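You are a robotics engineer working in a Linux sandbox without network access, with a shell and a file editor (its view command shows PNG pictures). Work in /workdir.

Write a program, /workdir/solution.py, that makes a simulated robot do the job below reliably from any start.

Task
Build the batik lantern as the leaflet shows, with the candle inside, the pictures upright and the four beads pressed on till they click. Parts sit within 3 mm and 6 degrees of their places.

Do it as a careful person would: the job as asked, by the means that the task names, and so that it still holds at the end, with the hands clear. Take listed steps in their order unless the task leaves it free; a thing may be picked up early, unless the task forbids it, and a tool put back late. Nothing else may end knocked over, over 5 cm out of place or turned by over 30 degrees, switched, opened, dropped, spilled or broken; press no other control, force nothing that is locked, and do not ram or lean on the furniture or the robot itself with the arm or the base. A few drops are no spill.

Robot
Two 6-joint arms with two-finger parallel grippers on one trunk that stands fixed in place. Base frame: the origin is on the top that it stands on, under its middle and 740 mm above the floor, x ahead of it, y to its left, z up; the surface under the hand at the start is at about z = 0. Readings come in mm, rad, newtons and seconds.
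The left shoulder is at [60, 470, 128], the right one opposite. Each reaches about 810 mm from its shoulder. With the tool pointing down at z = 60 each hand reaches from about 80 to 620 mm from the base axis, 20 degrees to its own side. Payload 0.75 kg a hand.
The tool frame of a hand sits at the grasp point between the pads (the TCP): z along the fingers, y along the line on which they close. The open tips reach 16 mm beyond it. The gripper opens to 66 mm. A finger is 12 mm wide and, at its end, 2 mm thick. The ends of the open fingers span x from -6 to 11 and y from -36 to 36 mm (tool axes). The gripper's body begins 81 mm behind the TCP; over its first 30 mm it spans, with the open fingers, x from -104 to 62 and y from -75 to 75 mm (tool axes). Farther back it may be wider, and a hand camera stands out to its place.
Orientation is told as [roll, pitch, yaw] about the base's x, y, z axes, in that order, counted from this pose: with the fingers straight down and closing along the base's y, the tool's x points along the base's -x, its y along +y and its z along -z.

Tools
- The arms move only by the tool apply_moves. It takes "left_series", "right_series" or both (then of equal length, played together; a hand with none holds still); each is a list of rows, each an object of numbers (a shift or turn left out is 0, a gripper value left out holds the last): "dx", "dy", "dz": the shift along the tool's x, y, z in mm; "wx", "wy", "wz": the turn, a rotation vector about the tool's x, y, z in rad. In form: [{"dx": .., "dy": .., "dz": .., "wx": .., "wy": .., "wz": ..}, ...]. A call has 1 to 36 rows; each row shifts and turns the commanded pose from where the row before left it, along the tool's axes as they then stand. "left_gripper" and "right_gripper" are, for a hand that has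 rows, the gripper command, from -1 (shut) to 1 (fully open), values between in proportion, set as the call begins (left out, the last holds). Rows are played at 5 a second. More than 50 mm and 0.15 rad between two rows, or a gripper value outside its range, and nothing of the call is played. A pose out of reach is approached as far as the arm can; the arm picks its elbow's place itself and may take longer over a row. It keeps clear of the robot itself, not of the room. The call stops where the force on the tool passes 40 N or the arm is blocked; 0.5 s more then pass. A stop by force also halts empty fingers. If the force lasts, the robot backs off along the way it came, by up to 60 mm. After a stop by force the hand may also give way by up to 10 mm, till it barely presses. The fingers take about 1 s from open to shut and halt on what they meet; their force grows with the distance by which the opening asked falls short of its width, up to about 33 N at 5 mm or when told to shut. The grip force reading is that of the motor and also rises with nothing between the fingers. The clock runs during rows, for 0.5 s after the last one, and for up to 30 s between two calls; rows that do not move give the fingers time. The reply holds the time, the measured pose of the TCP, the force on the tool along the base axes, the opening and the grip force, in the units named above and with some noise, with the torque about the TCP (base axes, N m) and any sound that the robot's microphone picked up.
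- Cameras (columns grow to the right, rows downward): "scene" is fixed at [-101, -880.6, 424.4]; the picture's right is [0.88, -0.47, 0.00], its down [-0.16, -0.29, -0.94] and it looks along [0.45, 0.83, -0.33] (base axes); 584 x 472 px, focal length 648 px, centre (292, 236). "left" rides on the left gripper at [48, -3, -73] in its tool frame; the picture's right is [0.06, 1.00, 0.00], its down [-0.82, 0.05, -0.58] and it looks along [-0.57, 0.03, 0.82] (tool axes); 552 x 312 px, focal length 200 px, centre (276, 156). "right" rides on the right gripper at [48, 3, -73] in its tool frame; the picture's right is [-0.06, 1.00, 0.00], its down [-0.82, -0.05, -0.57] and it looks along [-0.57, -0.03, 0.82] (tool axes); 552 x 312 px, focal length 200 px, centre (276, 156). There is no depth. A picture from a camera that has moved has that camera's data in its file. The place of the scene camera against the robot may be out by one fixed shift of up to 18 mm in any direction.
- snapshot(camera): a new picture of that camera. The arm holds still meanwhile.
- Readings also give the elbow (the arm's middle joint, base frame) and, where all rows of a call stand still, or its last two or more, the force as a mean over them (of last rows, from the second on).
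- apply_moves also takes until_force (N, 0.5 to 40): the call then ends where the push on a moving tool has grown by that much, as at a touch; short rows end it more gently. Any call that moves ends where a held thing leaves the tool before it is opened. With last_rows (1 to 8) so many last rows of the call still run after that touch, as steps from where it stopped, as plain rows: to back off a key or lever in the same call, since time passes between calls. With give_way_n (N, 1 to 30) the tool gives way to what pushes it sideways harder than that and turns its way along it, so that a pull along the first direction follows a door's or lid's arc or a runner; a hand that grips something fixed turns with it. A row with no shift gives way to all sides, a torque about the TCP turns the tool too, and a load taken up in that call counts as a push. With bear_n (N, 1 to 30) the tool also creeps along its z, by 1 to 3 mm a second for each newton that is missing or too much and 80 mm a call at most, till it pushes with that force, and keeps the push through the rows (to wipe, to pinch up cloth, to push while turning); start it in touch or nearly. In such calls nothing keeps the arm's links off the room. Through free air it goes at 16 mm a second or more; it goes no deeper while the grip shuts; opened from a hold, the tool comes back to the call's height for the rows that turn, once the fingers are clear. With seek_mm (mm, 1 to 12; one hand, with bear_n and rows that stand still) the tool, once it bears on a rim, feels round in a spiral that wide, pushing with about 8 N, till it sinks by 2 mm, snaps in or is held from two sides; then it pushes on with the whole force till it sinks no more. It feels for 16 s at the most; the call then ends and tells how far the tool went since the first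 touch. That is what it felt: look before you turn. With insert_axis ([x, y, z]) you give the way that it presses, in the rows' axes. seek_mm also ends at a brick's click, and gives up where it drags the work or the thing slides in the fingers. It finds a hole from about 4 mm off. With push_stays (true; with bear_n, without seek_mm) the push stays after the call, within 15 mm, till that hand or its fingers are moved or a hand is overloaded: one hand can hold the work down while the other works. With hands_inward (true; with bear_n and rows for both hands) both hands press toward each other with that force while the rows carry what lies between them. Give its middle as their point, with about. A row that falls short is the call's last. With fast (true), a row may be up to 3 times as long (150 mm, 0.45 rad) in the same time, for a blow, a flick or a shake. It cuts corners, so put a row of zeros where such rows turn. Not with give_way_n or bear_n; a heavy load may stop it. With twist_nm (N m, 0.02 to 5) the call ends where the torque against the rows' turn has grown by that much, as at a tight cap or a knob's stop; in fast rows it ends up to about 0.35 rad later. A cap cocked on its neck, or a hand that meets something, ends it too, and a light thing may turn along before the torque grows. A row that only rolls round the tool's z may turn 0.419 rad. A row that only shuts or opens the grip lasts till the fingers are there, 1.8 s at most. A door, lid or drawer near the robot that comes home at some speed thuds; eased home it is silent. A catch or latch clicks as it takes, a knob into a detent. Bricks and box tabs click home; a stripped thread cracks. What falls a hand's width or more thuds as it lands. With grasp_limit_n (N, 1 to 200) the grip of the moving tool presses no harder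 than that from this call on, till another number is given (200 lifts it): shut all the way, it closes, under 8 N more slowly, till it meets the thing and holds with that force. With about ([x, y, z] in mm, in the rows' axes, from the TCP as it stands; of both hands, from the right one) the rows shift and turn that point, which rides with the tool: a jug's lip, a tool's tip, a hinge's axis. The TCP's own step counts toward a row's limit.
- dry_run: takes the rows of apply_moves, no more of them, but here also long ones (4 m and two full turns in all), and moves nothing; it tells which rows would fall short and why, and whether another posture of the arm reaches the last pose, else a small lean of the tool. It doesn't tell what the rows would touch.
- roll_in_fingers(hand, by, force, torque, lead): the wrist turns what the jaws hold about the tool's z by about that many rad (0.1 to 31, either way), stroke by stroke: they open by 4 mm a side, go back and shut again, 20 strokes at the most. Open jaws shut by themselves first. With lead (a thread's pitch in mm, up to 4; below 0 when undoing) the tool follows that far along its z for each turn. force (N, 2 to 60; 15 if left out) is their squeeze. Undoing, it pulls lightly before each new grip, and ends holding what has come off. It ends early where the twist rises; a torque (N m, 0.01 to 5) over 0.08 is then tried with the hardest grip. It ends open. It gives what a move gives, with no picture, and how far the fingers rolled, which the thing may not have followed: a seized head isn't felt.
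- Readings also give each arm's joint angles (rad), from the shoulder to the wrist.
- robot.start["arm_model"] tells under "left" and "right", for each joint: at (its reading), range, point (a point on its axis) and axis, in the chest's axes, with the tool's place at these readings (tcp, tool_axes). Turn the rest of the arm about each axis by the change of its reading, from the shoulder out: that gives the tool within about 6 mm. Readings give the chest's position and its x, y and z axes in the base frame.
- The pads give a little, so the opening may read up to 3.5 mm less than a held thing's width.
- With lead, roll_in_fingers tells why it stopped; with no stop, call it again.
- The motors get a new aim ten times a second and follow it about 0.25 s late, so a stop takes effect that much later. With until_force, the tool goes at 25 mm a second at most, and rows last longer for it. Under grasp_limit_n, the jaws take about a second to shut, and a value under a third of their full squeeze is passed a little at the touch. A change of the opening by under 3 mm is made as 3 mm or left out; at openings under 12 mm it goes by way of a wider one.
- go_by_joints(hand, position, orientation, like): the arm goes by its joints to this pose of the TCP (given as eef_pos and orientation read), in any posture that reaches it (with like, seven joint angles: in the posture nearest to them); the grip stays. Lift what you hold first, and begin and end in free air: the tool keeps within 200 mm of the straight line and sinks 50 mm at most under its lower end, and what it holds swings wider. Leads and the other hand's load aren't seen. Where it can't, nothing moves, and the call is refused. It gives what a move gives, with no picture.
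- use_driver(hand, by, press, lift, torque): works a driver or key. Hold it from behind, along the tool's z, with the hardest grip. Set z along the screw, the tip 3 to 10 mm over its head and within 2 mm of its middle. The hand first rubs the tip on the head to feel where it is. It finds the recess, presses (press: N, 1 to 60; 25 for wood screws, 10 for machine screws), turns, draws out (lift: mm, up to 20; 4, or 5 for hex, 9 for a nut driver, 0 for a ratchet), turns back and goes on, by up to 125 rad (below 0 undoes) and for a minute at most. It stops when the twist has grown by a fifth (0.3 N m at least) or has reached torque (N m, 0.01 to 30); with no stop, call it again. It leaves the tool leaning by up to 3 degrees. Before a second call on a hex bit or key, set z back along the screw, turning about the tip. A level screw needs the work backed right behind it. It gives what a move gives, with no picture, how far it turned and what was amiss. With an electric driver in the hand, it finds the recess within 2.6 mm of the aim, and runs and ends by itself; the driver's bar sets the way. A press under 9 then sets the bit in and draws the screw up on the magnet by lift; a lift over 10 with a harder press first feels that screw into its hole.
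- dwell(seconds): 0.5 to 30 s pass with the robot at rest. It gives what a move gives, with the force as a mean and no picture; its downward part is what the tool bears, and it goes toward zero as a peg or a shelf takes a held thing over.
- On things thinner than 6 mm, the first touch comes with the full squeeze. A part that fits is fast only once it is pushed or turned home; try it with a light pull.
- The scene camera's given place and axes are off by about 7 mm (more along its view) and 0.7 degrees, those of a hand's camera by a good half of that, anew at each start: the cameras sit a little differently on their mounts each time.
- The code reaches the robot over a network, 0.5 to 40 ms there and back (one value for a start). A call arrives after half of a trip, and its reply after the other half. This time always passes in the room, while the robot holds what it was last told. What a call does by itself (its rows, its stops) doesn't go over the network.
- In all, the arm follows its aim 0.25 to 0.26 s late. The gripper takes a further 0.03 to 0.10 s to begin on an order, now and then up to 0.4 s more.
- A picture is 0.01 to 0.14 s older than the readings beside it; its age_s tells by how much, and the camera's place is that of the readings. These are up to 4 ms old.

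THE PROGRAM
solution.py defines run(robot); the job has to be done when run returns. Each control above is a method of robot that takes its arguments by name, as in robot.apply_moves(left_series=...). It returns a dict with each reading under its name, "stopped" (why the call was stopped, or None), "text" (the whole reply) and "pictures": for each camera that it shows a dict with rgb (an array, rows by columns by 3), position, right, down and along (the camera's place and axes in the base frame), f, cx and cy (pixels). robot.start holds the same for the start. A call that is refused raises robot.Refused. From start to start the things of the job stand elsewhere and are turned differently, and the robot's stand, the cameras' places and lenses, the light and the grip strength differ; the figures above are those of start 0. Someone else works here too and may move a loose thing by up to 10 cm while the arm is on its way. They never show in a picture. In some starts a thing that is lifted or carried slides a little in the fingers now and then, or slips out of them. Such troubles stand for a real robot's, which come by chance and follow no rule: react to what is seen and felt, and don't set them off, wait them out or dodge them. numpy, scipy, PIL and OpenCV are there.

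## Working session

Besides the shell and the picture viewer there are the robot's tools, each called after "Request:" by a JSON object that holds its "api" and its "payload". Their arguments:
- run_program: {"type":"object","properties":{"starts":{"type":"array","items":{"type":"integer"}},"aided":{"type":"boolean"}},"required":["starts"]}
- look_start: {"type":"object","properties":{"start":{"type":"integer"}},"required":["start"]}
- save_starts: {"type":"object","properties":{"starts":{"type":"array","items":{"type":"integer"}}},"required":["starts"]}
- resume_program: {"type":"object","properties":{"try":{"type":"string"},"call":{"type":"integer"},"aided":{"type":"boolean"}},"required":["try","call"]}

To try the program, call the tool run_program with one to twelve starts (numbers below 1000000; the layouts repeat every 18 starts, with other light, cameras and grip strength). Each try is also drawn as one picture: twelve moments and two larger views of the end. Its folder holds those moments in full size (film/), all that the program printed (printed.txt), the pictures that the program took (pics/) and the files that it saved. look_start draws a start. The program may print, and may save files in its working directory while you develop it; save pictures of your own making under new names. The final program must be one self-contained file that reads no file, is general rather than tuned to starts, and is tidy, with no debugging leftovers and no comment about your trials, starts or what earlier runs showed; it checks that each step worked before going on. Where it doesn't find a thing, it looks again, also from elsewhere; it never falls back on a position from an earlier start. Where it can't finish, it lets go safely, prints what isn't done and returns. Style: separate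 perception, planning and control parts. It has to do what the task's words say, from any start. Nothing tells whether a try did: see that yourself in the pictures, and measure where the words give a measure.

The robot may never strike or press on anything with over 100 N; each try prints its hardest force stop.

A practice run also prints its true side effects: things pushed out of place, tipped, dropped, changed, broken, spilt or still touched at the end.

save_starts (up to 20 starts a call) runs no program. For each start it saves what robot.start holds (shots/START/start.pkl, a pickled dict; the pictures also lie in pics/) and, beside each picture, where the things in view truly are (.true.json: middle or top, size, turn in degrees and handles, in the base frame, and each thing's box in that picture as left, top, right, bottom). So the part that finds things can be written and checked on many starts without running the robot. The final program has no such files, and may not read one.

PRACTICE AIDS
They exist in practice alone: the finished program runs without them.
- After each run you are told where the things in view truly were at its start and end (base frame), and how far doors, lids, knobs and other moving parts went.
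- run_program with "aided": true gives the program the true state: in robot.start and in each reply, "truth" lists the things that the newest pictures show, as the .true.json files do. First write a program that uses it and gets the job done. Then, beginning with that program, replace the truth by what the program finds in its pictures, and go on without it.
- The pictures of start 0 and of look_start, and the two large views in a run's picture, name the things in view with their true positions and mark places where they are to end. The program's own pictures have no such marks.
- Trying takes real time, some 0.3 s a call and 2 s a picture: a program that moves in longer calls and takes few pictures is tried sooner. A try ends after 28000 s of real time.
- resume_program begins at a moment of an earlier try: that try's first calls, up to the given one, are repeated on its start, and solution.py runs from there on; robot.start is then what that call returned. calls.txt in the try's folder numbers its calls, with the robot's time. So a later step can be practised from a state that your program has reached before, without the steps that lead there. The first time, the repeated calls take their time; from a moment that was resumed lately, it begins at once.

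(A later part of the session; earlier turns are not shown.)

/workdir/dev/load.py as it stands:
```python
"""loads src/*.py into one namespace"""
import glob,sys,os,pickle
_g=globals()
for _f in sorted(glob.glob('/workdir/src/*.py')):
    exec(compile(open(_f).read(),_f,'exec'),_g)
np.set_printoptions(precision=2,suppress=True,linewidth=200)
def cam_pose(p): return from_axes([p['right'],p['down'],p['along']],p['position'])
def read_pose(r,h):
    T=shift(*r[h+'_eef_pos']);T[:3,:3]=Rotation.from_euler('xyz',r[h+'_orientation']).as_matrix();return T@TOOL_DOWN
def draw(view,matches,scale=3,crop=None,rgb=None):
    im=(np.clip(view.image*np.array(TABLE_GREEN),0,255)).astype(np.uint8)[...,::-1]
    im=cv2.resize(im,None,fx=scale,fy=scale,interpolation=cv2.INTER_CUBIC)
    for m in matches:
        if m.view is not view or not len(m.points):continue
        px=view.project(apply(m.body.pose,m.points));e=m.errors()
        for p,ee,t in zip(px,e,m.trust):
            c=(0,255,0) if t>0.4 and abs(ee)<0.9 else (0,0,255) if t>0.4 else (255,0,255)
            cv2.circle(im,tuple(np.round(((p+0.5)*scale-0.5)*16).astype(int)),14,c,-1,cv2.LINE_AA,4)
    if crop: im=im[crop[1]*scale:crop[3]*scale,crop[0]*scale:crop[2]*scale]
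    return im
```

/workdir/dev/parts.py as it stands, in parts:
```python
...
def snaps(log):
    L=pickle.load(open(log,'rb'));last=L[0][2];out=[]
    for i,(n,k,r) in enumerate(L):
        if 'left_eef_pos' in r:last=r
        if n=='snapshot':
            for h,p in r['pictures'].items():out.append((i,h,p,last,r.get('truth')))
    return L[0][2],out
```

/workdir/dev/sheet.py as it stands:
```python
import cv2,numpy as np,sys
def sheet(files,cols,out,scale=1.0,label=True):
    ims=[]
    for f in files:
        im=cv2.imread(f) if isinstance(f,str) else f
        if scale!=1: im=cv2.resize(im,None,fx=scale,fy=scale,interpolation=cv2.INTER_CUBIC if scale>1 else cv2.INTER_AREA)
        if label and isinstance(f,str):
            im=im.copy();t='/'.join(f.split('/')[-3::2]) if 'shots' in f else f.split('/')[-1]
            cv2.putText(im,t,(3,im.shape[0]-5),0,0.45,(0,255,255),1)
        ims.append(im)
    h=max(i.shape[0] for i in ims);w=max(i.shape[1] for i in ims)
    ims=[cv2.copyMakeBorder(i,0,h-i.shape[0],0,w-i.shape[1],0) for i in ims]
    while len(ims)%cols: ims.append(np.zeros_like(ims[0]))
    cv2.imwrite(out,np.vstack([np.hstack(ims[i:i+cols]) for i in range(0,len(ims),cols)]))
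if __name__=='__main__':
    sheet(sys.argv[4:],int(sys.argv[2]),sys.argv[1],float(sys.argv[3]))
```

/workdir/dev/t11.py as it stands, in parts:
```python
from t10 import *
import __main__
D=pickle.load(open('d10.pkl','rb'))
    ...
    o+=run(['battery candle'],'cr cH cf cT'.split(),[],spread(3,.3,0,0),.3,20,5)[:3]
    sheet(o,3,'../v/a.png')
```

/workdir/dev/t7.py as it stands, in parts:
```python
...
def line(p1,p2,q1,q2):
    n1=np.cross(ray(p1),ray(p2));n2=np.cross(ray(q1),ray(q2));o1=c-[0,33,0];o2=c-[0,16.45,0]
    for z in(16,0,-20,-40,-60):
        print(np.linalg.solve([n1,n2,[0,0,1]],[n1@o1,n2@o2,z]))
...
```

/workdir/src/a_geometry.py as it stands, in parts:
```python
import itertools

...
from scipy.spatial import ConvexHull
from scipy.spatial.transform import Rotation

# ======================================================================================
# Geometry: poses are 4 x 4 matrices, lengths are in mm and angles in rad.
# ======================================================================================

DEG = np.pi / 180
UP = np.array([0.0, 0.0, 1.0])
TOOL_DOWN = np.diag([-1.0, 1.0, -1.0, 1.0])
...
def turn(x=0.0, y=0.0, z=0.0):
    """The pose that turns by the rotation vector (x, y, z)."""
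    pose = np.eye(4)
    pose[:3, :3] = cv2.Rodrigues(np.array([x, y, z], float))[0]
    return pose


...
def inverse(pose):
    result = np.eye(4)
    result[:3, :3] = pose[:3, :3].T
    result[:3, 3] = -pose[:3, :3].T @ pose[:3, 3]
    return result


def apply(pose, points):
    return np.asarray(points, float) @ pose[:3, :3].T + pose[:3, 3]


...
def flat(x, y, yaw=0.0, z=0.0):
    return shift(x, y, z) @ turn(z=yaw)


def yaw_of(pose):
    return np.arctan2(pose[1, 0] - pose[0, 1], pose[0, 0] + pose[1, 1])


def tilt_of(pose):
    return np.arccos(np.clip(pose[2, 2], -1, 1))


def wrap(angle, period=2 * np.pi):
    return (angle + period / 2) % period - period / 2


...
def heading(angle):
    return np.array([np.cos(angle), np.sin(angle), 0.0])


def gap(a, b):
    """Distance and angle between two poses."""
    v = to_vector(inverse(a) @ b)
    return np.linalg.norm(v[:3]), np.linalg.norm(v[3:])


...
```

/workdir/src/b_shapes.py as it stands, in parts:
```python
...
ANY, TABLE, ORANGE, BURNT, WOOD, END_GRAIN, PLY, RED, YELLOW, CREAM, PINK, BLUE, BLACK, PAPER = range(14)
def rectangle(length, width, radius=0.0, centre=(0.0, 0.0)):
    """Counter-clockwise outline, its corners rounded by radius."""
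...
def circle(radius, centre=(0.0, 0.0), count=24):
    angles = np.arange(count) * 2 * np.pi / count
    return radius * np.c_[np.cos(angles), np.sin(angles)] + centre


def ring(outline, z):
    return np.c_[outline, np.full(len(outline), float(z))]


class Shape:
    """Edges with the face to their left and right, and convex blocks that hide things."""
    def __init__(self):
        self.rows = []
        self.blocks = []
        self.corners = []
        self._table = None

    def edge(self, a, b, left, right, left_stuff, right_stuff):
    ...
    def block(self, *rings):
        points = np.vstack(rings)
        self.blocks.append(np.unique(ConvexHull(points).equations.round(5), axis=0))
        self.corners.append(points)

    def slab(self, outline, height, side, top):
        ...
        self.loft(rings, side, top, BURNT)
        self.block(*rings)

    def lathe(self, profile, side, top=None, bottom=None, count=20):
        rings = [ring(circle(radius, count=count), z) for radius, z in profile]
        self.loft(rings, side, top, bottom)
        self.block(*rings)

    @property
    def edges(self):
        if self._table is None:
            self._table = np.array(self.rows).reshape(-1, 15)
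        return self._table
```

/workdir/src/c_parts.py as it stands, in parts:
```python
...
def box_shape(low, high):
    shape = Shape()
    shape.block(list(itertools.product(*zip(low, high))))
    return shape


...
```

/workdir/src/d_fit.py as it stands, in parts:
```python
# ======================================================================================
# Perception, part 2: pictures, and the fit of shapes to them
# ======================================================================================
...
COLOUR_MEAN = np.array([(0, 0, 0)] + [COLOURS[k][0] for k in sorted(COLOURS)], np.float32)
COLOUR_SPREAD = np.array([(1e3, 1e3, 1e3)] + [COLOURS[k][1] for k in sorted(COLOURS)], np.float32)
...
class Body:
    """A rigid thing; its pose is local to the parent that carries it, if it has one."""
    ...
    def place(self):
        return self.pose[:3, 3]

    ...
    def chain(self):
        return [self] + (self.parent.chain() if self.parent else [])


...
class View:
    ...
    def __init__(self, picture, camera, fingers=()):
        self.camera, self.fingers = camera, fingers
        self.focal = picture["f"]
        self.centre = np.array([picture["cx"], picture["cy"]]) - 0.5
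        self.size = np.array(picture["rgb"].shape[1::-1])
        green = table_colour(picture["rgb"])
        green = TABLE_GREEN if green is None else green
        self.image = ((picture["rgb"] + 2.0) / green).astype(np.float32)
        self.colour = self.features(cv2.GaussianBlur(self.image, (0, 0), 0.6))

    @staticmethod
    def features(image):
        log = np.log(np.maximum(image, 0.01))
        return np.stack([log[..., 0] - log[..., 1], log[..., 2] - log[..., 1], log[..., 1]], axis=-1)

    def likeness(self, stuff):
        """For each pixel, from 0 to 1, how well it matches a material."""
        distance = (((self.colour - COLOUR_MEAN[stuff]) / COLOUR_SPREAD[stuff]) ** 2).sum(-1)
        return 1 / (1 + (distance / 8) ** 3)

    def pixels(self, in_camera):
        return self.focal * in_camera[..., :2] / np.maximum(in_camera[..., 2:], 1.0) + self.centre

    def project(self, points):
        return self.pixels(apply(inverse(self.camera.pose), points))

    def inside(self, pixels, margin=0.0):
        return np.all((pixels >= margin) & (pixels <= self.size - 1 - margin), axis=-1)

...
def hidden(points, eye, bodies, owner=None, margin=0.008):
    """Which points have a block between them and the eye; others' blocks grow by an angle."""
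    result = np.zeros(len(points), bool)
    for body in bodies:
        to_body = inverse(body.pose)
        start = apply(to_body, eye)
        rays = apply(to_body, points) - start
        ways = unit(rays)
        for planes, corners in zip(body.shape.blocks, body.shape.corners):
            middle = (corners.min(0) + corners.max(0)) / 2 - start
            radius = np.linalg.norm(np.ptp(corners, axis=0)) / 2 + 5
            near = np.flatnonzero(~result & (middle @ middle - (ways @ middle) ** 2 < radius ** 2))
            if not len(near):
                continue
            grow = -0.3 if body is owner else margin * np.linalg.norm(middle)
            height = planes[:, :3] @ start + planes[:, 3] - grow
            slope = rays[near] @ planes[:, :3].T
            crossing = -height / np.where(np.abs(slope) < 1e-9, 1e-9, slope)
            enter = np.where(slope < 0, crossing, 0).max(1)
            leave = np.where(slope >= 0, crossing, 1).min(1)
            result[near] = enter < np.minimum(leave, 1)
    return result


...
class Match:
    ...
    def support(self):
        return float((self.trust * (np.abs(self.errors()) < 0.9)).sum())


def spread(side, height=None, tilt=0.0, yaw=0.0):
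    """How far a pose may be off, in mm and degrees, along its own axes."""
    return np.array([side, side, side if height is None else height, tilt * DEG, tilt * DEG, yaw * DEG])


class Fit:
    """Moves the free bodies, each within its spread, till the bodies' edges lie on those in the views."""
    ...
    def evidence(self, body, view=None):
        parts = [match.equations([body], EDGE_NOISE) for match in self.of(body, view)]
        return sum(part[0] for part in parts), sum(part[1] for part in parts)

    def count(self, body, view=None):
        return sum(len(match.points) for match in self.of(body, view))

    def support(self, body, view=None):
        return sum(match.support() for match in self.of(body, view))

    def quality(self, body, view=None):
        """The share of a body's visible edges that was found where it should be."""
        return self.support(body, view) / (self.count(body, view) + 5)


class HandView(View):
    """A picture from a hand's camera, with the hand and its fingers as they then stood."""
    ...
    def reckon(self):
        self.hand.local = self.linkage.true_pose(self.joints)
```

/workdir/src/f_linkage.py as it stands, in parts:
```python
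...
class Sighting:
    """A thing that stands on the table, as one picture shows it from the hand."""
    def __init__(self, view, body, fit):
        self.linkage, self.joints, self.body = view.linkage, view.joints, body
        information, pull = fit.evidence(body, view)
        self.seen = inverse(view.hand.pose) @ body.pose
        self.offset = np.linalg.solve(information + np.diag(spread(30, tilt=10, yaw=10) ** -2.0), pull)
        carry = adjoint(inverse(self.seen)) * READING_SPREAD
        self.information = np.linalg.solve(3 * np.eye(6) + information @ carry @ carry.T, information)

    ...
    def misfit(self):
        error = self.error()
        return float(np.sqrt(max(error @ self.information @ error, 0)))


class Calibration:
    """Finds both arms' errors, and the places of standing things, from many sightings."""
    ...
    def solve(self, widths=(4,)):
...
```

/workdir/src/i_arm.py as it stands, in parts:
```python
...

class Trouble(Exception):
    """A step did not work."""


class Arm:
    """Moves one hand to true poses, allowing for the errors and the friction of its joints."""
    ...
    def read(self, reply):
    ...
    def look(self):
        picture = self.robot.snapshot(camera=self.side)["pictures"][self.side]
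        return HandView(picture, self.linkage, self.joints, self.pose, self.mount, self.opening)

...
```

Request:
{"api": "run_program", "payload": {"starts": [0,4,7,11,14], "aided": true}}

```text
start 0: the program ran to its end; ended at 78 s after 42 calls; force stops 0; side effects: none; picture: runs/010_start0/film.png
truly, at the start (base frame, mm): lantern base middle [411.0, 47.0, 9.0], turned -91.0 degrees; battery candle middle [200.0, 1.0, 25.0], turned -45.0 degrees; grooved post middle [337.0, 321.0, 72.0], turned -89.0 degrees; grooved post middle [338.0, 266.0, 72.0], turned 1.0 degrees; grooved post middle [339.0, 211.0, 72.0], turned -89.0 degrees; grooved post middle [340.0, 156.0, 72.0], turned -179.0 degrees; flower pane middle [340.0, -341.0, 58.0], turned -99.0 degrees; flower pane middle [376.0, -448.0, 58.0], turned -99.0 degrees; fish pane middle [323.0, -440.0, 58.0], turned -99.0 degrees; fish pane middle [393.0, -350.0, 58.0], turned -99.0 degrees; lantern roof middle [308.0, -164.0, 22.0], turned -61.0 degrees; corner bead middle [128.0, 146.0, 9.0], turned 14.0 degrees; corner bead middle [406.0, 209.0, 9.0], turned 6.0 degrees; corner bead middle [231.0, 170.0, 9.0], turned 73.0 degrees; corner bead middle [63.0, 328.0, 9.0], turned 114.0 degrees; post rack middle [338.0, 238.0, 8.0], turned -89.0 degrees
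truly, at the end (base frame, mm): lantern base middle [411.0, 47.0, 9.0], turned -91.0 degrees; battery candle middle [200.0, 1.0, 25.0], turned -45.0 degrees; grooved post middle [337.0, 321.0, 72.0], turned -89.0 degrees; grooved post middle [338.0, 266.0, 72.0], turned 1.0 degrees; grooved post middle [339.0, 211.0, 72.0], turned -89.0 degrees; grooved post middle [340.0, 156.0, 72.0], turned -179.0 degrees; flower pane middle [340.0, -341.0, 58.0], turned -99.0 degrees; flower pane middle [376.0, -448.0, 58.0], turned -99.0 degrees; fish pane middle [323.0, -440.0, 58.0], turned -99.0 degrees; fish pane middle [393.0, -350.0, 58.0], turned -99.0 degrees; lantern roof middle [308.0, -164.0, 22.0], turned -61.0 degrees; corner bead middle [406.0, 209.0, 9.0], turned 6.0 degrees; corner bead middle [231.0, 170.0, 9.0], turned 73.0 degrees; corner bead middle [63.0, 328.0, 9.0], turned 114.0 degrees; pane rack middle [358.0, -395.0, 12.0], turned -99.0 degrees; post rack middle [338.0, 238.0, 8.0], turned -89.0 degrees

start 4: the program ran to its end; ended at 75 s after 42 calls; force stops 0; side effects: none; picture: runs/010_start4/film.png
truly, at the start (base frame, mm): lantern base middle [63.0, 141.0, 9.0], turned 72.0 degrees; battery candle middle [439.0, -34.0, 25.0], turned 31.0 degrees; grooved post middle [302.0, 185.0, 72.0], turned -75.0 degrees; grooved post middle [317.0, 132.0, 72.0], turned 15.0 degrees; grooved post middle [332.0, 79.0, 72.0], turned -75.0 degrees; grooved post middle [346.0, 26.0, 72.0], turned -165.0 degrees; flower pane middle [314.0, -345.0, 58.0], turned -88.0 degrees; flower pane middle [371.0, -444.0, 58.0], turned -88.0 degrees; fish pane middle [317.0, -445.0, 58.0], turned -88.0 degrees; fish pane middle [368.0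, -344.0, 58.0], turned -88.0 degrees; lantern roof middle [310.0, -150.0, 22.0], turned -141.0 degrees; corner bead middle [446.0, 288.0, 9.0], turned 47.0 degrees; corner bead middle [321.0, 397.0, 9.0], turned -121.0 degrees; corner bead middle [454.0, 152.0, 9.0], turned 68.0 degrees; corner bead middle [377.0, -37.0, 9.0], turned 39.0 degrees; post rack middle [324.0, 105.0, 8.0], turned -75.0 degrees
truly, at the end (base frame, mm): lantern base middle [63.0, 141.0, 9.0], turned 72.0 degrees; battery candle middle [439.0, -34.0, 25.0], turned 31.0 degrees; grooved post middle [302.0, 185.0, 72.0], turned -75.0 degrees; grooved post middle [317.0, 132.0, 72.0], turned 15.0 degrees; grooved post middle [332.0, 79.0, 72.0], turned -75.0 degrees; grooved post middle [346.0, 26.0, 72.0], turned -165.0 degrees; flower pane middle [314.0, -345.0, 58.0], turned -88.0 degrees; flower pane middle [371.0, -444.0, 58.0], turned -88.0 degrees; fish pane middle [317.0, -445.0, 58.0], turned -88.0 degrees; fish pane middle [368.0, -344.0, 58.0], turned -88.0 degrees; lantern roof middle [310.0, -150.0, 22.0], turned -141.0 degrees; corner bead middle [446.0, 288.0, 9.0], turned 47.0 degrees; corner bead middle [321.0, 397.0, 9.0], turned -121.0 degrees; corner bead middle [454.0, 152.0, 9.0], turned 68.0 degrees; corner bead middle [377.0, -37.0, 9.0], turned 39.0 degrees; pane rack middle [342.0, -394.0, 12.0], turned -88.0 degrees

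start 7: the program ran to its end; ended at 77 s after 42 calls; force stops 0; side effects: none; picture: runs/010_start7/film.png
truly, at the start (base frame, mm): lantern base middle [390.0, -173.0, 9.0], turned 32.0 degrees; battery candle middle [106.0, 279.0, 25.0], turned 4.0 degrees; grooved post middle [349.0, 200.0, 72.0], turned -92.0 degrees; grooved post middle [348.0, 145.0, 72.0], turned -2.0 degrees; grooved post middle [346.0, 90.0, 72.0], turned -92.0 degrees; grooved post middle [344.0, 35.0, 72.0], turned 178.0 degrees; flower pane middle [469.0, -334.0, 58.0], turned -116.0 degrees; flower pane middle [473.0, -448.0, 58.0], turned -116.0 degrees; fish pane middle [424.0, -424.0, 58.0], turned -116.0 degrees; fish pane middle [517.0, -358.0, 58.0], turned -116.0 degrees; lantern roof middle [140.0, -264.0, 22.0], turned -57.0 degrees; corner bead middle [206.0, 22.0, 9.0], turned -80.0 degrees; corner bead middle [151.0, 17.0, 9.0], turned -19.0 degrees; corner bead middle [467.0, 132.0, 9.0], turned 96.0 degrees; corner bead middle [261.0, 157.0, 9.0], turned -60.0 degrees; post rack middle [347.0, 118.0, 8.0], turned -92.0 degrees
truly, at the end (base frame, mm): lantern base middle [390.0, -173.0, 9.0], turned 32.0 degrees; battery candle middle [106.0, 279.0, 25.0], turned 4.0 degrees; grooved post middle [349.0, 200.0, 72.0], turned -92.0 degrees; grooved post middle [348.0, 145.0, 72.0], turned -2.0 degrees; grooved post middle [346.0, 90.0, 72.0], turned -92.0 degrees; grooved post middle [344.0, 35.0, 72.0], turned 178.0 degrees; flower pane middle [469.0, -334.0, 58.0], turned -116.0 degrees; flower pane middle [473.0, -448.0, 58.0], turned -116.0 degrees; fish pane middle [424.0, -424.0, 58.0], turned -116.0 degrees; fish pane middle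 [517.0, -358.0, 58.0], turned -116.0 degrees; lantern roof middle [140.0, -264.0, 22.0], turned -57.0 degrees; corner bead middle [206.0, 22.0, 9.0], turned -80.0 degrees; corner bead middle [151.0, 17.0, 9.0], turned -19.0 degrees; corner bead middle [467.0, 132.0, 9.0], turned 96.0 degrees; corner bead middle [261.0, 157.0, 9.0], turned -60.0 degrees; pane rack middle [471.0, -391.0, 12.0], turned -116.0 degrees

start 11: the program ran to its end; ended at 78 s after 42 calls; force stops 0; side effects: none; picture: runs/010_start11/film.png
truly, at the start (base frame, mm): lantern base middle [169.0, -55.0, 9.0], turned 169.0 degrees; battery candle middle [31.0, 97.0, 25.0], turned 57.0 degrees; grooved post middle [164.0, 279.0, 72.0], turned -75.0 degrees; grooved post middle [178.0, 226.0, 72.0], turned 15.0 degrees; grooved post middle [192.0, 173.0, 72.0], turned -75.0 degrees; grooved post middle [206.0, 120.0, 72.0], turned -165.0 degrees; flower pane middle [201.0, -222.0, 58.0], turned -80.0 degrees; flower pane middle [272.0, -311.0, 58.0], turned -80.0 degrees; fish pane middle [219.0, -320.0, 58.0], turned -80.0 degrees; fish pane middle [254.0, -212.0, 58.0], turned -80.0 degrees; lantern roof middle [344.0, -22.0, 22.0], turned -126.0 degrees; corner bead middle [207.0, 60.0, 9.0], turned 79.0 degrees; corner bead middle [67.0, 330.0, 9.0], turned 33.0 degrees; corner bead middle [297.0, 149.0, 9.0], turned -10.0 degrees; corner bead middle [312.0, 406.0, 9.0], turned 123.0 degrees; pane rack middle [237.0, -266.0, 12.0], turned -80.0 degrees
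truly, at the end (base frame, mm): lantern base middle [169.0, -55.0, 9.0], turned 169.0 degrees; battery candle middle [31.0, 97.0, 25.0], turned 57.0 degrees; grooved post middle [164.0, 279.0, 72.0], turned -75.0 degrees; grooved post middle [178.0, 226.0, 72.0], turned 15.0 degrees; grooved post middle [192.0, 173.0, 72.0], turned -75.0 degrees; grooved post middle [206.0, 120.0, 72.0], turned -165.0 degrees; flower pane middle [201.0, -222.0, 58.0], turned -80.0 degrees; flower pane middle [272.0, -311.0, 58.0], turned -80.0 degrees; fish pane middle [219.0, -320.0, 58.0], turned -80.0 degrees; fish pane middle [254.0, -212.0, 58.0], turned -80.0 degrees; lantern roof middle [344.0, -22.0, 22.0], turned -126.0 degrees; corner bead middle [207.0, 60.0, 9.0], turned 79.0 degrees; corner bead middle [67.0, 330.0, 9.0], turned 33.0 degrees; corner bead middle [297.0, 149.0, 9.0], turned -10.0 degrees; corner bead middle [312.0, 406.0, 9.0], turned 123.0 degrees; pane rack middle [237.0, -266.0, 12.0], turned -80.0 degrees

start 14: the program ran to its end; ended at 78 s after 42 calls; force stops 0; side effects: none; picture: runs/010_start14/film.png
truly, at the start (base frame, mm): lantern base middle [460.0, -78.0, 9.0], turned 3.0 degrees; battery candle middle [488.0, 53.0, 25.0], turned -83.0 degrees; grooved post middle [318.0, 232.0, 72.0], turned -97.0 degrees; grooved post middle [311.0, 177.0, 72.0], turned -7.0 degrees; grooved post middle [304.0, 123.0, 72.0], turned -97.0 degrees; grooved post middle [297.0, 68.0, 72.0], turned 173.0 degrees; flower pane middle [420.0, -285.0, 58.0], turned -114.0 degrees; flower pane middle [429.0, -399.0, 58.0], turned -114.0 degrees; fish pane middle [380.0, -377.0, 58.0], turned -114.0 degrees; fish pane middle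 [470.0, -307.0, 58.0], turned -114.0 degrees; lantern roof middle [240.0, -297.0, 22.0], turned -109.0 degrees; corner bead middle [394.0, 234.0, 9.0], turned -115.0 degrees; corner bead middle [376.0, 102.0, 9.0], turned 29.0 degrees; corner bead middle [83.0, 105.0, 9.0], turned 47.0 degrees; post rack middle [307.0, 150.0, 8.0], turned -97.0 degrees; pane rack middle [425.0, -342.0, 12.0], turned -114.0 degrees
truly, at the end (base frame, mm): lantern base middle [460.0, -78.0, 9.0], turned 3.0 degrees; battery candle middle [488.0, 53.0, 25.0], turned -83.0 degrees; grooved post middle [318.0, 232.0, 72.0], turned -97.0 degrees; grooved post middle [311.0, 177.0, 72.0], turned -7.0 degrees; grooved post middle [304.0, 123.0, 72.0], turned -97.0 degrees; grooved post middle [297.0, 68.0, 72.0], turned 173.0 degrees; flower pane middle [420.0, -285.0, 58.0], turned -114.0 degrees; flower pane middle [429.0, -399.0, 58.0], turned -114.0 degrees; fish pane middle [380.0, -377.0, 58.0], turned -114.0 degrees; fish pane middle [470.0, -307.0, 58.0], turned -114.0 degrees; lantern roof middle [240.0, -297.0, 22.0], turned -109.0 degrees; corner bead middle [394.0, 234.0, 9.0], turned -115.0 degrees; corner bead middle [83.0, 105.0, 9.0], turned 47.0 degrees; pane rack middle [425.0, -342.0, 12.0], turned -114.0 degrees; post rack middle [307.0, 150.0, 8.0], turned -97.0 degrees
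```

```bash
cd /workdir; cat > src/e_search.py <<'E'

# ======================================================================================
# Perception, part 3: the search for things on the table, by their colours seen from above
# ======================================================================================

CELL = 3.0
MAP_X, MAP_Y = np.arange(-75, 720, CELL), np.arange(-660, 660, CELL)
WOODEN = (PLY, WOOD, END_GRAIN)


def square_frame(length, width, band):
    return [rectangle(length + 2 * band, width + 2 * band), rectangle(length + 8, width + 8)]


# Per kind: the turn after which it looks the same, and layers. A layer gives materials, a height,
# and outlines between which these materials do and do not show.
TEMPLATES = {
    "base": (90, [((ORANGE,), BASE_TOP, [rectangle(116, 116), circle(22)], square_frame(124, 124, 20)),
                  ((ORANGE,), BASE_TOP, [circle(36), circle(22)], [circle(14)])]),
    "roof": (90, [((ORANGE,), ROOF_PLATE, [rectangle(112, 112), rectangle(60, 60)], square_frame(120, 120, 20)),
                  ((RED, YELLOW), 14, [rectangle(40, 40)], square_frame(60, 60, 24))]),
    "post rack": (180, [(WOODEN, 16, [rectangle(204, 46)], square_frame(210, 52, 20)),
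                        ((WOOD,), 75, [rectangle(14, 14, centre=p[:2, 3]) for p in POST_PLACES],
                         [rectangle(240, 90), rectangle(200, 40)])]),
    "pane rack": (180, [(WOODEN + (PINK, BLUE), 24, [rectangle(194, 84)], square_frame(200, 90, 20)),
                        ((PINK, BLUE, YELLOW), 65, [rectangle(52, 9, centre=p[:2, 3]) for p in PANE_PLACES],
                         square_frame(190, 110, 20))]),
    "candle": (0, [((CREAM, YELLOW, ORANGE), 30, [circle(16)], [circle(40), circle(26)])]),
    "bead": (0, [((RED,), 11, [circle(7.5)], [circle(26), circle(17)])]),
    "leaflet": (360, [((PAPER,), 0, [rectangle(30, 400, centre=(18, 0))],
                       [rectangle(30, 400, centre=(-18, 0)), rectangle(20, 30, centre=(15, 232)),
                        rectangle(20, 30, centre=(15, -232))])]),
}


class Plan:
    """Maps of the table, put together from views."""

    def __init__(self, views):
        self.views, self.maps = views, {}

    def map(self, stuffs, height):
        """For each cell, how much it looks like these materials at that height, and how well it was seen."""
        if (stuffs, height) not in self.maps:
            points = np.stack(np.broadcast_arrays(MAP_X[None], MAP_Y[:, None], height), -1)
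            total, weight = 0.0, 0.0
            for view in self.views:
                seen = apply(inverse(view.camera.pose), points)
                likeness = np.max([view.likeness(stuff) for stuff in stuffs], axis=0)
                layers = cv2.remap(np.dstack([likeness * view.clear, view.clear]),
                                   view.pixels(seen).astype(np.float32), None, cv2.INTER_LINEAR)
                closeness = (seen[..., 2] > 30) * (350 / np.linalg.norm(seen, axis=-1)) ** 3
                total, weight = total + closeness * layers[..., 0], weight + closeness * layers[..., 1]
            self.maps[stuffs, height] = ((total - 0.4 * weight) / (weight + 0.02)).astype(np.float32)
        return self.maps[stuffs, height]

    @staticmethod
    def stencil(outlines, yaw, half):
        image = np.zeros((2 * half + 1,) * 2, np.uint8)
        corners = [apply(turn(z=yaw), ring(outline, 0))[:, :2] / CELL + half for outline in outlines]
        cv2.fillPoly(image, [np.round(16 * c).astype(np.int32) for c in corners], 1, shift=4)
        return image.astype(np.float32) / image.sum()

    def find(self, kind, count=1, least=0.3):
        """The likeliest poses of a kind of thing, the best first."""
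        period, layers = TEMPLATES[kind]
        yaws = np.arange(0, max(period, 1), 5) * DEG
        half = int(max(np.linalg.norm(o, axis=1).max() for layer in layers for o in layer[3]) / CELL) + 1
        best, best_yaw = np.full((2, len(MAP_Y), len(MAP_X)), -1.0)
        for yaw in yaws:
            score = sum(cv2.filter2D(self.map(stuffs, height), -1,
                                     self.stencil(shows, yaw, half) - self.stencil(lacks, yaw, half),
                                     borderType=cv2.BORDER_CONSTANT)
                        for stuffs, height, shows, lacks in layers) / len(layers)
            best_yaw[score > best] = yaw
            best = np.maximum(best, score)
        found = []
        while len(found) < count and best.max() > least:
            row, column = np.unravel_index(best.argmax(), best.shape)
            found.append(flat(MAP_X[column], MAP_Y[row], best_yaw[row, column]))
            self.scores.append(round(float(best.max()), 2))
            cv2.circle(best, (int(column), int(row)), int(0.7 * half), -1, -1)
        return found
    scores = []
E
python - <<'E'
s=open('/workdir/src/d_fit.py').read()
s=s.replace('''    def pixels(self, in_camera):''','''    @functools.cached_property
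    def clear(self):
        """For each pixel, 1 where neither the fingers nor another black part of the robot is in the way."""
        columns, rows = np.meshgrid(*[np.arange(0, size, 4) + 1.5 for size in self.size])
        rays = np.c_[(np.c_[columns.ravel(), rows.ravel()] - self.centre) / self.focal, np.ones(rows.size)]
        covered = hidden(apply(self.camera.pose, 300 * rays), self.camera.place, self.fingers, margin=0.02)
        clear = cv2.resize(1 - covered.reshape(rows.shape).astype(np.float32), tuple(self.size.tolist()))
        return clear * (1 - self.likeness(BLACK) * (self.colour[..., 2] < -0.9))

    def pixels(self, in_camera):''')
open('/workdir/src/d_fit.py','w').write(s)
s=open('/workdir/src/a_geometry.py').read()
s=s.replace('import itertools','import functools\nimport itertools')
open('/workdir/src/a_geometry.py','w').write(s)
E
cat > dev/rp.py <<'E'
from load import *
import time
from sheet import sheet
def replay(run):
    L=pickle.load(open(f'/workdir/runs/{run}/log.pkl','rb'));st=L[0][2]
    class R:start=st
    A={h:Arm(R,h) for h in('left','right')};V=[];T={}
    for h,a in A.items():
        v=HandView(st['pictures'][h],a.linkage,a.joints,a.pose,a.mount,a.opening);F=v.fingers;v.fingers=()
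        Fit([v],F,{v.camera:spread(4,4,.4,.4)},[],(20,14,10,6,4,3,2));a.mount=v.camera.local
    for i,(n,k,r) in enumerate(L):
        for x in r.get('truth',[]):T.setdefault((x['name'],round(x['centre'][0]/3),round(x['centre'][1]/3)),x)
        if 'left_eef_pos' in r:
            for a in A.values():a.read(r)
        if n=='snapshot':
            a=A[k['camera']];V.append(HandView(r['pictures'][a.side],a.linkage,a.joints,a.pose,a.mount,a.opening));V[-1].i=i
    return A,V,list(T.values())
RUNS=['009_start3']+['010_start%d'%i for i in(0,4,7,11,14)]
E
cat > dev/t13.py <<'E'
from rp import *
for run in RUNS[1:3]:
    A,V,T=replay(run);print(run,[(t['name'],t['centre'][:2],t['yaw']) for t in T if t['name'] in('lantern base','lantern roof')])
    for v in V:
        t=time.time();p=Plan([v]);o=[]
        for k in('base','roof'):
            for P0 in p.find(k,1,.25):
                b=Body(k,SHAPES[k],P0.copy());f=Fit([v],[b],{b:spread(25,25,5,10)},[b],(10,8,6,4,2.5,2))
                o.append((k,p.scores[-1],P0[:2,3],round(yaw_of(P0)/DEG),round(f.quality(b),2),round(f.support(b)),round(b.place[2]),round(tilt_of(b.pose)/DEG,1)))
        print(v.i,round(time.time()-t,2),*o)
E
cd dev; python t13.py
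```

```text
010_start0 [('lantern base', [411.0, 47.0], -91.0), ('lantern roof', [308.0, -164.0], -61.0)]
6 0.91 ('base', 0.61, array([402.,  69.]), 0, 0.66, 100, -10, np.float64(2.4)) ('roof', 0.57, array([ 297., -114.]), 30, 0.64, 66, -17, np.float64(2.5))
8 0.83 ('base', 0.48, array([411.,  54.]), 80, 0.69, 83, -3, np.float64(2.2)) ('roof', 0.62, array([ 303., -135.]), 30, 0.69, 84, -12, np.float64(2.5))
10 0.87 ('base', 0.77, array([417.,  48.]), 0, 0.82, 190, 0, np.float64(2.5)) ('roof', 0.66, array([ 309., -147.]), 30, 0.75, 104, -7, np.float64(2.5))
12 0.95 ('base', 0.83, array([420.,  45.]), 85, 0.88, 268, 2, np.float64(2.6)) ('roof', 0.68, array([ 306., -147.]), 30, 0.76, 112, -7, np.float64(2.7))
14 0.92 ('base', 0.65, array([417.,  45.]), 0, 0.89, 135, 2, np.float64(1.6))
16 0.86 ('base', 0.48, array([ 294., -138.]), 30, 0.39, 95, -30, np.float64(2.0)) ('roof', 0.67, array([ 303., -156.]), 30, 0.87, 204, -5, np.float64(2.0))
18 0.84 ('base', 0.67, array([411.,  51.]), 0, 0.88, 182, -3, np.float64(1.7)) ('roof', 0.63, array([ 309., -150.]), 30, 0.83, 206, -9, np.float64(1.8))
20 0.86 ('base', 0.89, array([414.,  51.]), 0, 0.92, 282, -3, np.float64(2.1)) ('roof', 0.38, array([417.,  48.]), 0, 0.54, 164, 18, np.float64(2.3))
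22 0.85
25 0.93 ('base', 0.74, array([405.,  66.]), 0, 0.85, 115, 6, np.float64(1.0)) ('roof', 0.72, array([ 303., -159.]), 30, 0.82, 139, 4, np.float64(1.1))
27 0.83 ('base', 0.78, array([408.,  63.]), 0, 0.89, 143, 4, np.float64(1.3)) ('roof', 0.76, array([ 306., -159.]), 30, 0.8, 178, 2, np.float64(1.2))
29 0.87 ('base', 0.52, array([ 306., -162.]), 30, 0.45, 105, -22, np.float64(2.5)) ('roof', 0.71, array([ 306., -156.]), 30, 0.89, 219, 1, np.float64(1.4))
31 1.01 ('base', 0.8, array([411.,  57.]), 0, 0.92, 184, 5, np.float64(1.0)) ('roof', 0.4, array([618., -18.]), 45, 0.18, 40, 6, np.float64(23.7))
33 1.03 ('base', 0.55, array([ 300., -162.]), 30, 0.53, 106, -24, np.float64(3.9)) ('roof', 0.73, array([ 300., -156.]), 30, 0.85, 176, 1, np.float64(1.5))
35 1.02 ('base', 0.56, array([ 291., -162.]), 35, 0.53, 108, -25, np.float64(3.5)) ('roof', 0.74, array([ 300., -156.]), 30, 0.85, 178, 1, np.float64(1.0))
37 1.0 ('base', 0.81, array([402.,  57.]), 0, 0.92, 228, 3, np.float64(0.8)) ('roof', 0.75, array([ 303., -159.]), 30, 0.94, 235, 1, np.float64(1.0))
39 1.04 ('base', 0.85, array([405.,  54.]), 0, 0.95, 322, 3, np.float64(0.7)) ('roof', 0.33, array([411.,  60.]), 0, 0.45, 147, 24, np.float64(0.9))
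41 0.97
010_start4 [('lantern base', [63.0, 141.0], 72.0), ('lantern roof', [310.0, -150.0], -141.0)]
6 0.9 ('base', 0.42, array([297., -78.]), 30, 0.29, 33, -37, np.float64(8.9)) ('roof', 0.51, array([312., -93.]), 45, 0.63, 66, -23, np.float64(3.1))
8 0.82 ('base', 0.47, array([ 309., -114.]), 35, 0.39, 50, -50, np.float64(4.2)) ('roof', 0.61, array([ 318., -129.]), 40, 0.67, 87, -8, np.float64(2.9))
10 0.85 ('base', 0.78, array([ 81., 144.]), 70, 0.96, 222, -11, np.float64(2.7)) ('roof', 0.67, array([ 321., -144.]), 40, 0.72, 108, -2, np.float64(2.9))
12 0.83 ('base', 0.5, array([ 315., -126.]), 35, 0.41, 66, -35, np.float64(2.5)) ('roof', 0.69, array([ 318., -147.]), 35, 0.74, 117, -1, np.float64(2.9))
14 0.84 ('base', 0.74, array([ 78., 141.]), 70, 0.96, 199, -12, np.float64(2.3)) ('roof', 0.26, array([ 87., 135.]), 70, 0.54, 121, 14, np.float64(6.2))
16 0.82 ('base', 0.44, array([ 300., -141.]), 50, 0.24, 44, -41, np.float64(2.7)) ('roof', 0.48, array([ 312., -147.]), 40, 0.85, 127, 2, np.float64(2.7))
18 0.89 ('base', 0.5, array([ 318., -129.]), 40, 0.43, 112, -39, np.float64(4.3)) ('roof', 0.68, array([ 321., -147.]), 40, 0.86, 222, -6, np.float64(2.3))
20 0.82
22 0.76
25 0.91 ('base', 0.6, array([75., 54.]), 60, 0.77, 95, -34, np.float64(3.8)) ('roof', 0.71, array([ 306., -186.]), 40, 0.75, 123, -19, np.float64(3.0))
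27 0.92 ('base', 0.6, array([ 321., -180.]), 40, 0.48, 104, -40, np.float64(6.2)) ('roof', 0.76, array([ 321., -171.]), 40, 0.78, 172, -8, np.float64(3.4))
29 0.97 ('base', 0.53, array([ 324., -168.]), 40, 0.46, 104, -25, np.float64(4.4)) ('roof', 0.69, array([ 327., -162.]), 40, 0.87, 210, -2, np.float64(3.7))
31 1.0 ('base', 0.72, array([84., 90.]), 0, 0.95, 203, -27, np.float64(4.2)) ('roof', 0.37, array([ 636., -114.]), 50, 0.17, 40, 19, np.float64(16.7))
33 0.95 ('base', 0.67, array([ 75., 111.]), 75, 0.95, 205, -21, np.float64(3.1)) ('roof', 0.76, array([ 327., -156.]), 40, 0.86, 190, 0, np.float64(3.2))
35 0.88 ('base', 0.56, array([ 318., -162.]), 40, 0.5, 98, -24, np.float64(4.7)) ('roof', 0.73, array([ 327., -159.]), 40, 0.84, 171, -1, np.float64(3.4))
37 0.97 ('base', 0.58, array([ 321., -168.]), 40, 0.59, 151, -29, np.float64(4.3)) ('roof', 0.78, array([ 324., -162.]), 40, 0.86, 222, -3, np.float64(3.4))
39 1.01 ('base', 0.49, array([ 339., -168.]), 45, 0.43, 64, -54, np.float64(9.1)) ('roof', 0.49, array([ 330., -165.]), 40, 0.89, 129, -2, np.float64(3.8))
41 0.99 ('base', 0.39, array([ 597., -126.]), 0, 0.26, 70, -37, np.float64(6.2)) ('roof', 0.39, array([ 594., -129.]), 5, 0.26, 60, -19, np.float64(3.6))
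```

```bash
cd /workdir; cat > src/g_bench.py <<'E'

# ======================================================================================
# Perception, part 5: the things on the bench
# ======================================================================================

WIDE = (10, 8, 6, 4, 2.5, 2)
NEAR = (5, 3.5, 2.5, 2)
GOOD_FIT = 0.62
LEAFLET_LEAN = 20 * DEG


def quarter_turns(pose, count=4):
    return [pose @ turn(z=2 * np.pi * k / count) for k in range(count)]


def distance_to(body, points):
    """How far points are from the boxes round a body's blocks; below zero inside them."""
    local = apply(inverse(body.pose), points)[..., None, :]
    beyond = np.maximum(body.shape.boxes[:, 0] - local, local - body.shape.boxes[:, 1])
    return (np.linalg.norm(np.maximum(beyond, 0), axis=-1) + np.minimum(beyond.max(-1), 0)).min(-1)


class Bench:
    """Knows where everything is."""

    def __init__(self, linkages):
        self.calibration = Calibration(linkages)
        self.things = []
        self.fixtures = [Body("pole", box_shape((-90, -42, 0), (42, 42, 900)))]
        for linkage in linkages:
            foot = Shape()
            for yaw in (0, np.pi / 4):
                self.fixtures.append(Body("arm foot", box_shape((-72, -72, 0), (72, 72, 170)),
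                                          flat(*linkage.shoulder[:2], yaw)))

    def add(self, kind, local, parent=None):
        self.things.append(Body(kind, SHAPES[kind], local, parent))
        return self.things[-1]

    def all(self, *kinds):
        return [thing for thing in self.things if thing.name in kinds]

    def one(self, kind):
        if not self.all(kind):
            raise Trouble(f"the {kind} was not found")
        return self.all(kind)[0]

    def family(self, body):
        return [thing for thing in self.things if body in thing.chain()]

    def sight(self, view, body, leeway, reaches=NEAR):
        """The sighting of a standing thing in one view, or None if it does not show well there."""
        seen = apply(inverse(view.camera.pose), body.place)
        if seen[2] < 30 or not view.inside(view.pixels(seen), -60):
            return None
        before = body.local
        fit = Fit([view], self.family(body), {body: leeway}, self.things, reaches)
        least = 8 if body.name in ("bead", "candle") else 60
        sighting = Sighting(view, body, fit) if fit.quality(body) > GOOD_FIT and fit.support(body) > least else None
        body.local = before
        return sighting

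    def calibrate(self, views, widths=(30, 10, 5, 4)):
        self.calibration.solve(widths)
        for view in views:
            view.reckon()

    def sight_all(self, views, bodies, leeway, reaches=NEAR):
        sightings = [s for s in self.calibration.sightings if s.body not in bodies or s.view not in map(id, views)]
        sightings += filter(None, [self.sight(view, body, leeway, reaches) for view in views for body in bodies])
        self.calibration.sightings = sightings
        self.calibrate(views)

    def find_plates(self, views):
        """Finds the base and the roof in single views, as the arms' errors are still unknown."""
        for view in views:
            plan = Plan([view])
            for kind in ("base", "roof"):
                for pose in plan.find(kind, least=0.45):
                    known = self.all(kind)
                    body = known[0] if known else self.add(kind, pose)
                    before = body.local
                    body.local = min(quarter_turns(pose), key=lambda p: gap(p, before)[1])
                    sighting = self.sight(view, body, spread(25, 25, 5, 10), WIDE)
                    body.local = before
                    if sighting and sighting.quality > 0.68:
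                        self.calibration.sightings.append(sighting)
                    elif not known:
                        self.things.remove(body)
        self.calibrate(views, (100, 30, 10, 5, 4))

    def find_racks(self, views):
        plan = Plan(views)
        for pose in [] if self.all("post rack") else plan.find("post rack"):
            rack = self.add("post rack", pose)
            for place in POST_PLACES:
                self.add("post", place, rack)
        for pose in [] if self.all("pane rack") else plan.find("pane rack"):
            rack = self.add("pane rack", pose)
            for place in PANE_PLACES:
                self.add("flower pane", place, rack)
            self.tell_panes(views)

    def tell_panes(self, views):
        """The two panes that show most pink and least blue are those with flowers."""
        panes = self.all("flower pane", "fish pane")
        window = np.array([(x, 0, z) for x in np.linspace(-22, 22, 5) for z in np.linspace(30, 85, 5)])
        pinkness = np.zeros(len(panes))
        for view in views:
            contrast = view.likeness(PINK) - view.likeness(BLUE)
            for k, pane in enumerate(panes):
                points = apply(pane.pose, window)
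                pixels = view.project(points)
                others = [thing for thing in self.things if thing is not pane] + view.fingers
                shown = view.inside(pixels) & ~hidden(points, view.camera.place, others)
                pinkness[k] += contrast[tuple(pixels[shown].round().astype(int).T[::-1])].sum()
        for rank, k in enumerate(np.argsort(pinkness)):
            panes[k].name = "fish pane" if rank < 2 else "flower pane"
            panes[k].shape = SHAPES[panes[k].name]

    def tell_grooves(self, views, post):
        """Turns a post's model to where its grooves show; gives by how much that way wins."""
        scores, poses = [], quarter_turns(post.local)
        for post.local in poses:
            score = 0.0
            for view in views:
                before = post.local
                fit = Fit([view], [post], {post: spread(1.5, 1, 0.5, 1)}, self.things, (3, 2))
                score += fit.support(post) - 0.6 * fit.count(post)
                post.local = before
            scores.append(score)
        post.local = poses[int(np.argmax(scores))]
        return np.diff(np.sort(scores))[-1]

    def find_leaflet(self, views):
        for pose in Plan(views).find("leaflet"):
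            self.fixtures.append(Body("leaflet", box_shape((0, -215, 0), (100, 215, 285)), pose @ turn(y=LEAFLET_LEAN)))

    def find_small(self, views, kind, wanted):
        """Adds things of a small kind till there are as many as wanted."""
        for pose in Plan(views).find(kind, 12, 0.2):
            others = self.things + self.fixtures
            if len(self.all(kind)) < wanted and min(distance_to(other, pose[:3, 3] + 5 * UP) for other in others) > 6:
                body = self.add(kind, pose)
                sightings = list(filter(None, [self.sight(view, body, spread(4, 1)) for view in views]))
                if len(sightings) >= min(2, len(views)):
                    self.calibration.sightings += sightings
                else:
                    self.things.remove(body)
        self.calibrate(views, (10, 4))

    def survey(self, views):
        """Finds what is still missing in views that cover the table."""
        self.find_plates(views)
        self.find_racks(views)
        marks = self.all("base", "roof", "post rack", "pane rack")
        self.sight_all(views, marks, spread(10, 5, 2, 3), WIDE)
        for post in self.all("post"):
            print(round(self.tell_grooves(sorted(views, key=lambda v: np.linalg.norm(v.camera.place - post.place))[:8], post)),end=' ')
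        self.sight_all(views, marks, spread(3, 2, 1, 1))
        self.find_leaflet(views)
        self.find_small(views, "candle", 1)
        self.find_small(views, "bead", 4)
E
python - <<'E'
s=open('/workdir/src/b_shapes.py').read()
s=s.replace('''        self.corners = []
        self._table = None
''','''        self.boxes = np.zeros((0, 2, 3))
''').replace('''        self.corners.append(points)
''','''        self.boxes = np.concatenate([self.boxes, [[points.min(0), points.max(0)]]])
''').replace('''    @property
    def edges(self):
        if self._table is None:
            self._table = np.array(self.rows).reshape(-1, 15)
        return self._table''','''    @functools.cached_property
    def edges(self):
        return np.array(self.rows).reshape(-1, 15)''')
open('/workdir/src/b_shapes.py','w').write(s)
s=open('/workdir/src/d_fit.py').read()
s=s.replace('''        for planes, corners in zip(body.shape.blocks, body.shape.corners):
            middle = (corners.min(0) + corners.max(0)) / 2 - start
            radius = np.linalg.norm(np.ptp(corners, axis=0)) / 2 + 5
''','''        for planes, (low, high) in zip(body.shape.blocks, body.shape.boxes):
            middle = (low + high) / 2 - start
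            radius = np.linalg.norm(high - low) / 2 + 5
''')
s=s.replace('''        self.colour = self.features(cv2.GaussianBlur(self.image, (0, 0), 0.6))
''','''        self.colour = self.features(cv2.GaussianBlur(self.image, (0, 0), 0.6))
        self.likenesses = {}
''').replace('''        distance = (((self.colour - COLOUR_MEAN[stuff]) / COLOUR_SPREAD[stuff]) ** 2).sum(-1)
        return 1 / (1 + (distance / 8) ** 3)
''','''        if stuff not in self.likenesses:
            distance = (((self.colour - COLOUR_MEAN[stuff]) / COLOUR_SPREAD[stuff]) ** 2).sum(-1)
            self.likenesses[stuff] = 1 / (1 + (distance / 8) ** 3)
        return self.likenesses[stuff]
''')
open('/workdir/src/d_fit.py','w').write(s)
s=open('/workdir/src/f_linkage.py').read()
s=s.replace('''        information, pull = fit.evidence(body, view)
''','''        self.view, self.quality = id(view), fit.quality(body, view)
        information, pull = fit.evidence(body, view)
''')
open('/workdir/src/f_linkage.py','w').write(s)
s=open('/workdir/src/i_arm.py').read()
s=s.replace('''class Trouble(Exception):
    """A step did not work."""


''','')
open('/workdir/src/i_arm.py','w').write(s)
s=open('/workdir/src/a_geometry.py').read()
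s=s.replace('''import Rotation

''','''import Rotation


class Trouble(Exception):
    """A step did not work."""


''',1)
open('/workdir/src/a_geometry.py','w').write(s)
E
sed -i '/foot = Shape()/d' src/g_bench.py
cat > dev/t14.py <<'E'
from rp import *
NM={'lantern base':'base','lantern roof':'roof','grooved post':'post','corner bead':'bead','battery candle':'candle'}
def compare(B,T):
    o=[]
    for t in T:
        k=NM.get(t['name'],t['name']);c=B.all(k) if k!='leaflet' else [f for f in B.fixtures if f.name==k]
        if not c:o.append(k+' MISSING');continue
        b=min(c,key=lambda b:np.linalg.norm(b.place[:2]-t['centre'][:2]));d=b.place[:2]-t['centre'][:2]
        if k=='leaflet':d=d+96*heading(yaw_of(b.pose))[:2]
        per={'post':360,'base':90,'roof':90,'leaflet':90}.get(k,180)
        o.append('%s %.0f,%.0f'%(k,*d)+('' if k in('bead','candle') else ' %.0f°'%wrap(yaw_of(b.pose)/DEG-t['yaw'],per)))
    return '; '.join(o)
if __name__=='__main__':
  for run in sys.argv[1:] or RUNS:
    A,V,T=replay(run);t=time.time();Plan.scores.clear()
    B=Bench([a.linkage for a in A.values()]);B.survey(V)
    S=B.calibration.sightings;mf=np.array([s.misfit() for s in S])
    print(run,round(time.time()-t),len(S),np.median(mf).round(2),np.sort(mf)[-3:],Plan.scores[-16:],[sum(s.body is b for s in S) for b in B.all('candle','bead')]);print('  ',compare(B,T))
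E
cd dev; python t14.py
```

```text
97 84 68 16 009_start3 31 70 0.72 [1.8  2.65 2.74] [0.41, 0.4, 0.4, 0.39, 0.37, 0.82, 0.82, 0.8, 0.79, 0.56, 0.52, 0.41, 0.3, 0.3, 0.27, 0.22] [7, 7, 6, 3, 4]
   base 2,1 -0°; candle 5,0; post 5,-2 -1°; post 5,-2 -1°; post 4,-2 -1°; post 4,-2 -1°; flower pane 2,-2 -1°; flower pane 1,-2 -1°; fish pane 1,-1 -1°; fish pane 2,-1 -1°; roof 3,-2 -0°; bead 4,-1; bead 5,-1; bead 6,-2; bead 5,-0; post rack 5,-1 -1°; pane rack 2,-2 -1°
67 37 63 55 010_start0 30 80 0.76 [2.7  2.72 2.85] [0.4, 0.4, 0.4, 0.39, 0.83, 0.83, 0.82, 0.67, 0.62, 0.57, 0.52, 0.48, 0.46, 0.39, 0.25, 0.24] [12, 2, 8, 5, 4]
   base -3,-2 -0°; candle -3,-1; post -3,-2 -0°; post -3,-2 -0°; post -3,-2 -0°; post -3,-2 -0°; flower pane -3,-1 -1°; flower pane -3,-2 -1°; fish pane -3,-1 -1°; fish pane -3,-1 -1°; roof -3,-2 -1°; bead -2,-1; bead -2,-2; bead -2,-2; bead -3,-2; post rack -2,-2 -0°; pane rack -3,-1 -1°; leaflet 1,-6 1°
64 62 58 56 010_start4 29 76 0.95 [2.73 3.1  3.11] [0.41, 0.4, 0.39, 0.39, 0.79, 0.76, 0.75, 0.62, 0.59, 0.52, 0.51, 0.51, 0.44, 0.37, 0.31, 0.27] [11, 9, 5, 4, 3]
   base -5,1 0°; candle -4,4; post -6,3 1°; post -6,3 1°; post -6,3 1°; post -5,3 1°; flower pane -3,3 0°; flower pane -2,4 0°; fish pane -2,4 0°; fish pane -3,4 0°; roof -3,3 0°; bead -7,4; bead -8,3; bead -6,4; bead -4,3; post rack -5,3 1°; pane rack -2,3 0°
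51 85 36 61 010_start7 31 76 0.96 [2.49 2.58 2.78] [0.41, 0.4, 0.39, 0.39, 0.79, 0.78, 0.77, 0.73, 0.59, 0.53, 0.46, 0.42, 0.37, 0.36, 0.31, 0.27] [6, 6, 6, 7, 6]
   base 5,6 1°; candle -4,2; post -2,6 1°; post -2,6 1°; post -1,6 1°; post 1,6 1°; flower pane 7,8 1°; flower pane 10,8 1°; fish pane 10,7 1°; fish pane 8,9 1°; roof 7,2 1°; bead 0,2; bead -0,1; bead -2,8; bead -2,4; post rack -1,5 1°; pane rack 9,8 1°
25 34 24 29 010_start11 31 66 0.88 [4.95 6.92 7.14] [0.37, 0.36, 0.36, 0.35, 0.77, 0.77, 0.75, 0.61, 0.6, 0.51, 0.45, 0.33, 0.32, 0.28, 0.25, 0.22] [4, 2, 6, 4, 3]
   base 3,-2 -0°; candle 1,-3; post 0,-2 0°; post 1,-2 0°; post 1,-2 0°; post 2,-3 0°; flower pane 3,-2 1°; flower pane 4,-1 1°; fish pane 4,-2 1°; fish pane 3,-2 1°; roof 3,-1 1°; bead 2,-2; bead 0,-3; bead 1,-2; bead -0,-1; pane rack 3,-2 1°; post rack 1,-2 0°
42 42 39 18 010_start14 32 77 0.98 [1.92 2.18 2.54] [0.4, 0.4, 0.4, 0.39, 0.84, 0.82, 0.72, 0.67, 0.63, 0.61, 0.53, 0.5, 0.39, 0.35, 0.29, 0.27] [12, 4, 2, 8, 5]
   base 6,1 -0°; candle 6,0; post 5,-0 0°; post 5,0 0°; post 5,-0 0°; post 6,0 0°; flower pane 7,-1 0°; flower pane 7,-0 0°; fish pane 7,-1 0°; fish pane 6,-1 0°; roof 6,-2 -0°; bead 4,1; bead 5,-0; bead 4,-1; post rack 6,0 0°; pane rack 6,-1 0°; bead 5,-0; leaflet -320,653 -2°
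```

```bash
cd /workdir/dev; cat > t15.py <<'E'
from t14 import *
out=[];keep={}
for run in RUNS:
    A,V,T=replay(run);B=Bench([a.linkage for a in A.values()]);B.find_plates(V);p=Plan(V)
    ims=[]
    for m in(p.map((PAPER,),0),p.map((TABLE,),0)):
        im=cv2.cvtColor((np.clip(m+.4,0,1)*255).astype(np.uint8),cv2.COLOR_GRAY2BGR)
        for P0 in p.find('leaflet',1,-1):
            e=(apply(P0,[(0,-210,0),(0,210,0)])[:,:2]-[MAP_X[0],MAP_Y[0]])/CELL;cv2.line(im,tuple(e[0].astype(int)),tuple(e[1].astype(int)),(0,0,255),1)
        out.append(im)
    print(run,Plan.scores[-1],P0[:2,3],[t for t in T if t['name']=='leaflet'])
sheet(out,6,'../v/a.png')
E
python t15.py
```

```text
009_start3 0.78 [561.  36.] []
010_start0 0.81 [531.  39.] [{'name': 'leaflet', 'centre': [626.0, 50.0, 133.0], 'size': [420.0, 193.0, 265.0], 'yaw': -86.0, 'tilt': 0, 'foot_top_z': [0.0, 265.0]}]
010_start4 0.81 [522. -24.] []
010_start7 0.8 [504. 558.] []
010_start11 0.76 [489. 117.] []
010_start14 0.79 [333. 600.] [{'name': 'leaflet', 'centre': [653.0, 40.0, 133.0], 'size': [420.0, 193.0, 265.0], 'yaw': -88.0, 'tilt': 0, 'foot_top_z': [0.0, 265.0]}]
```

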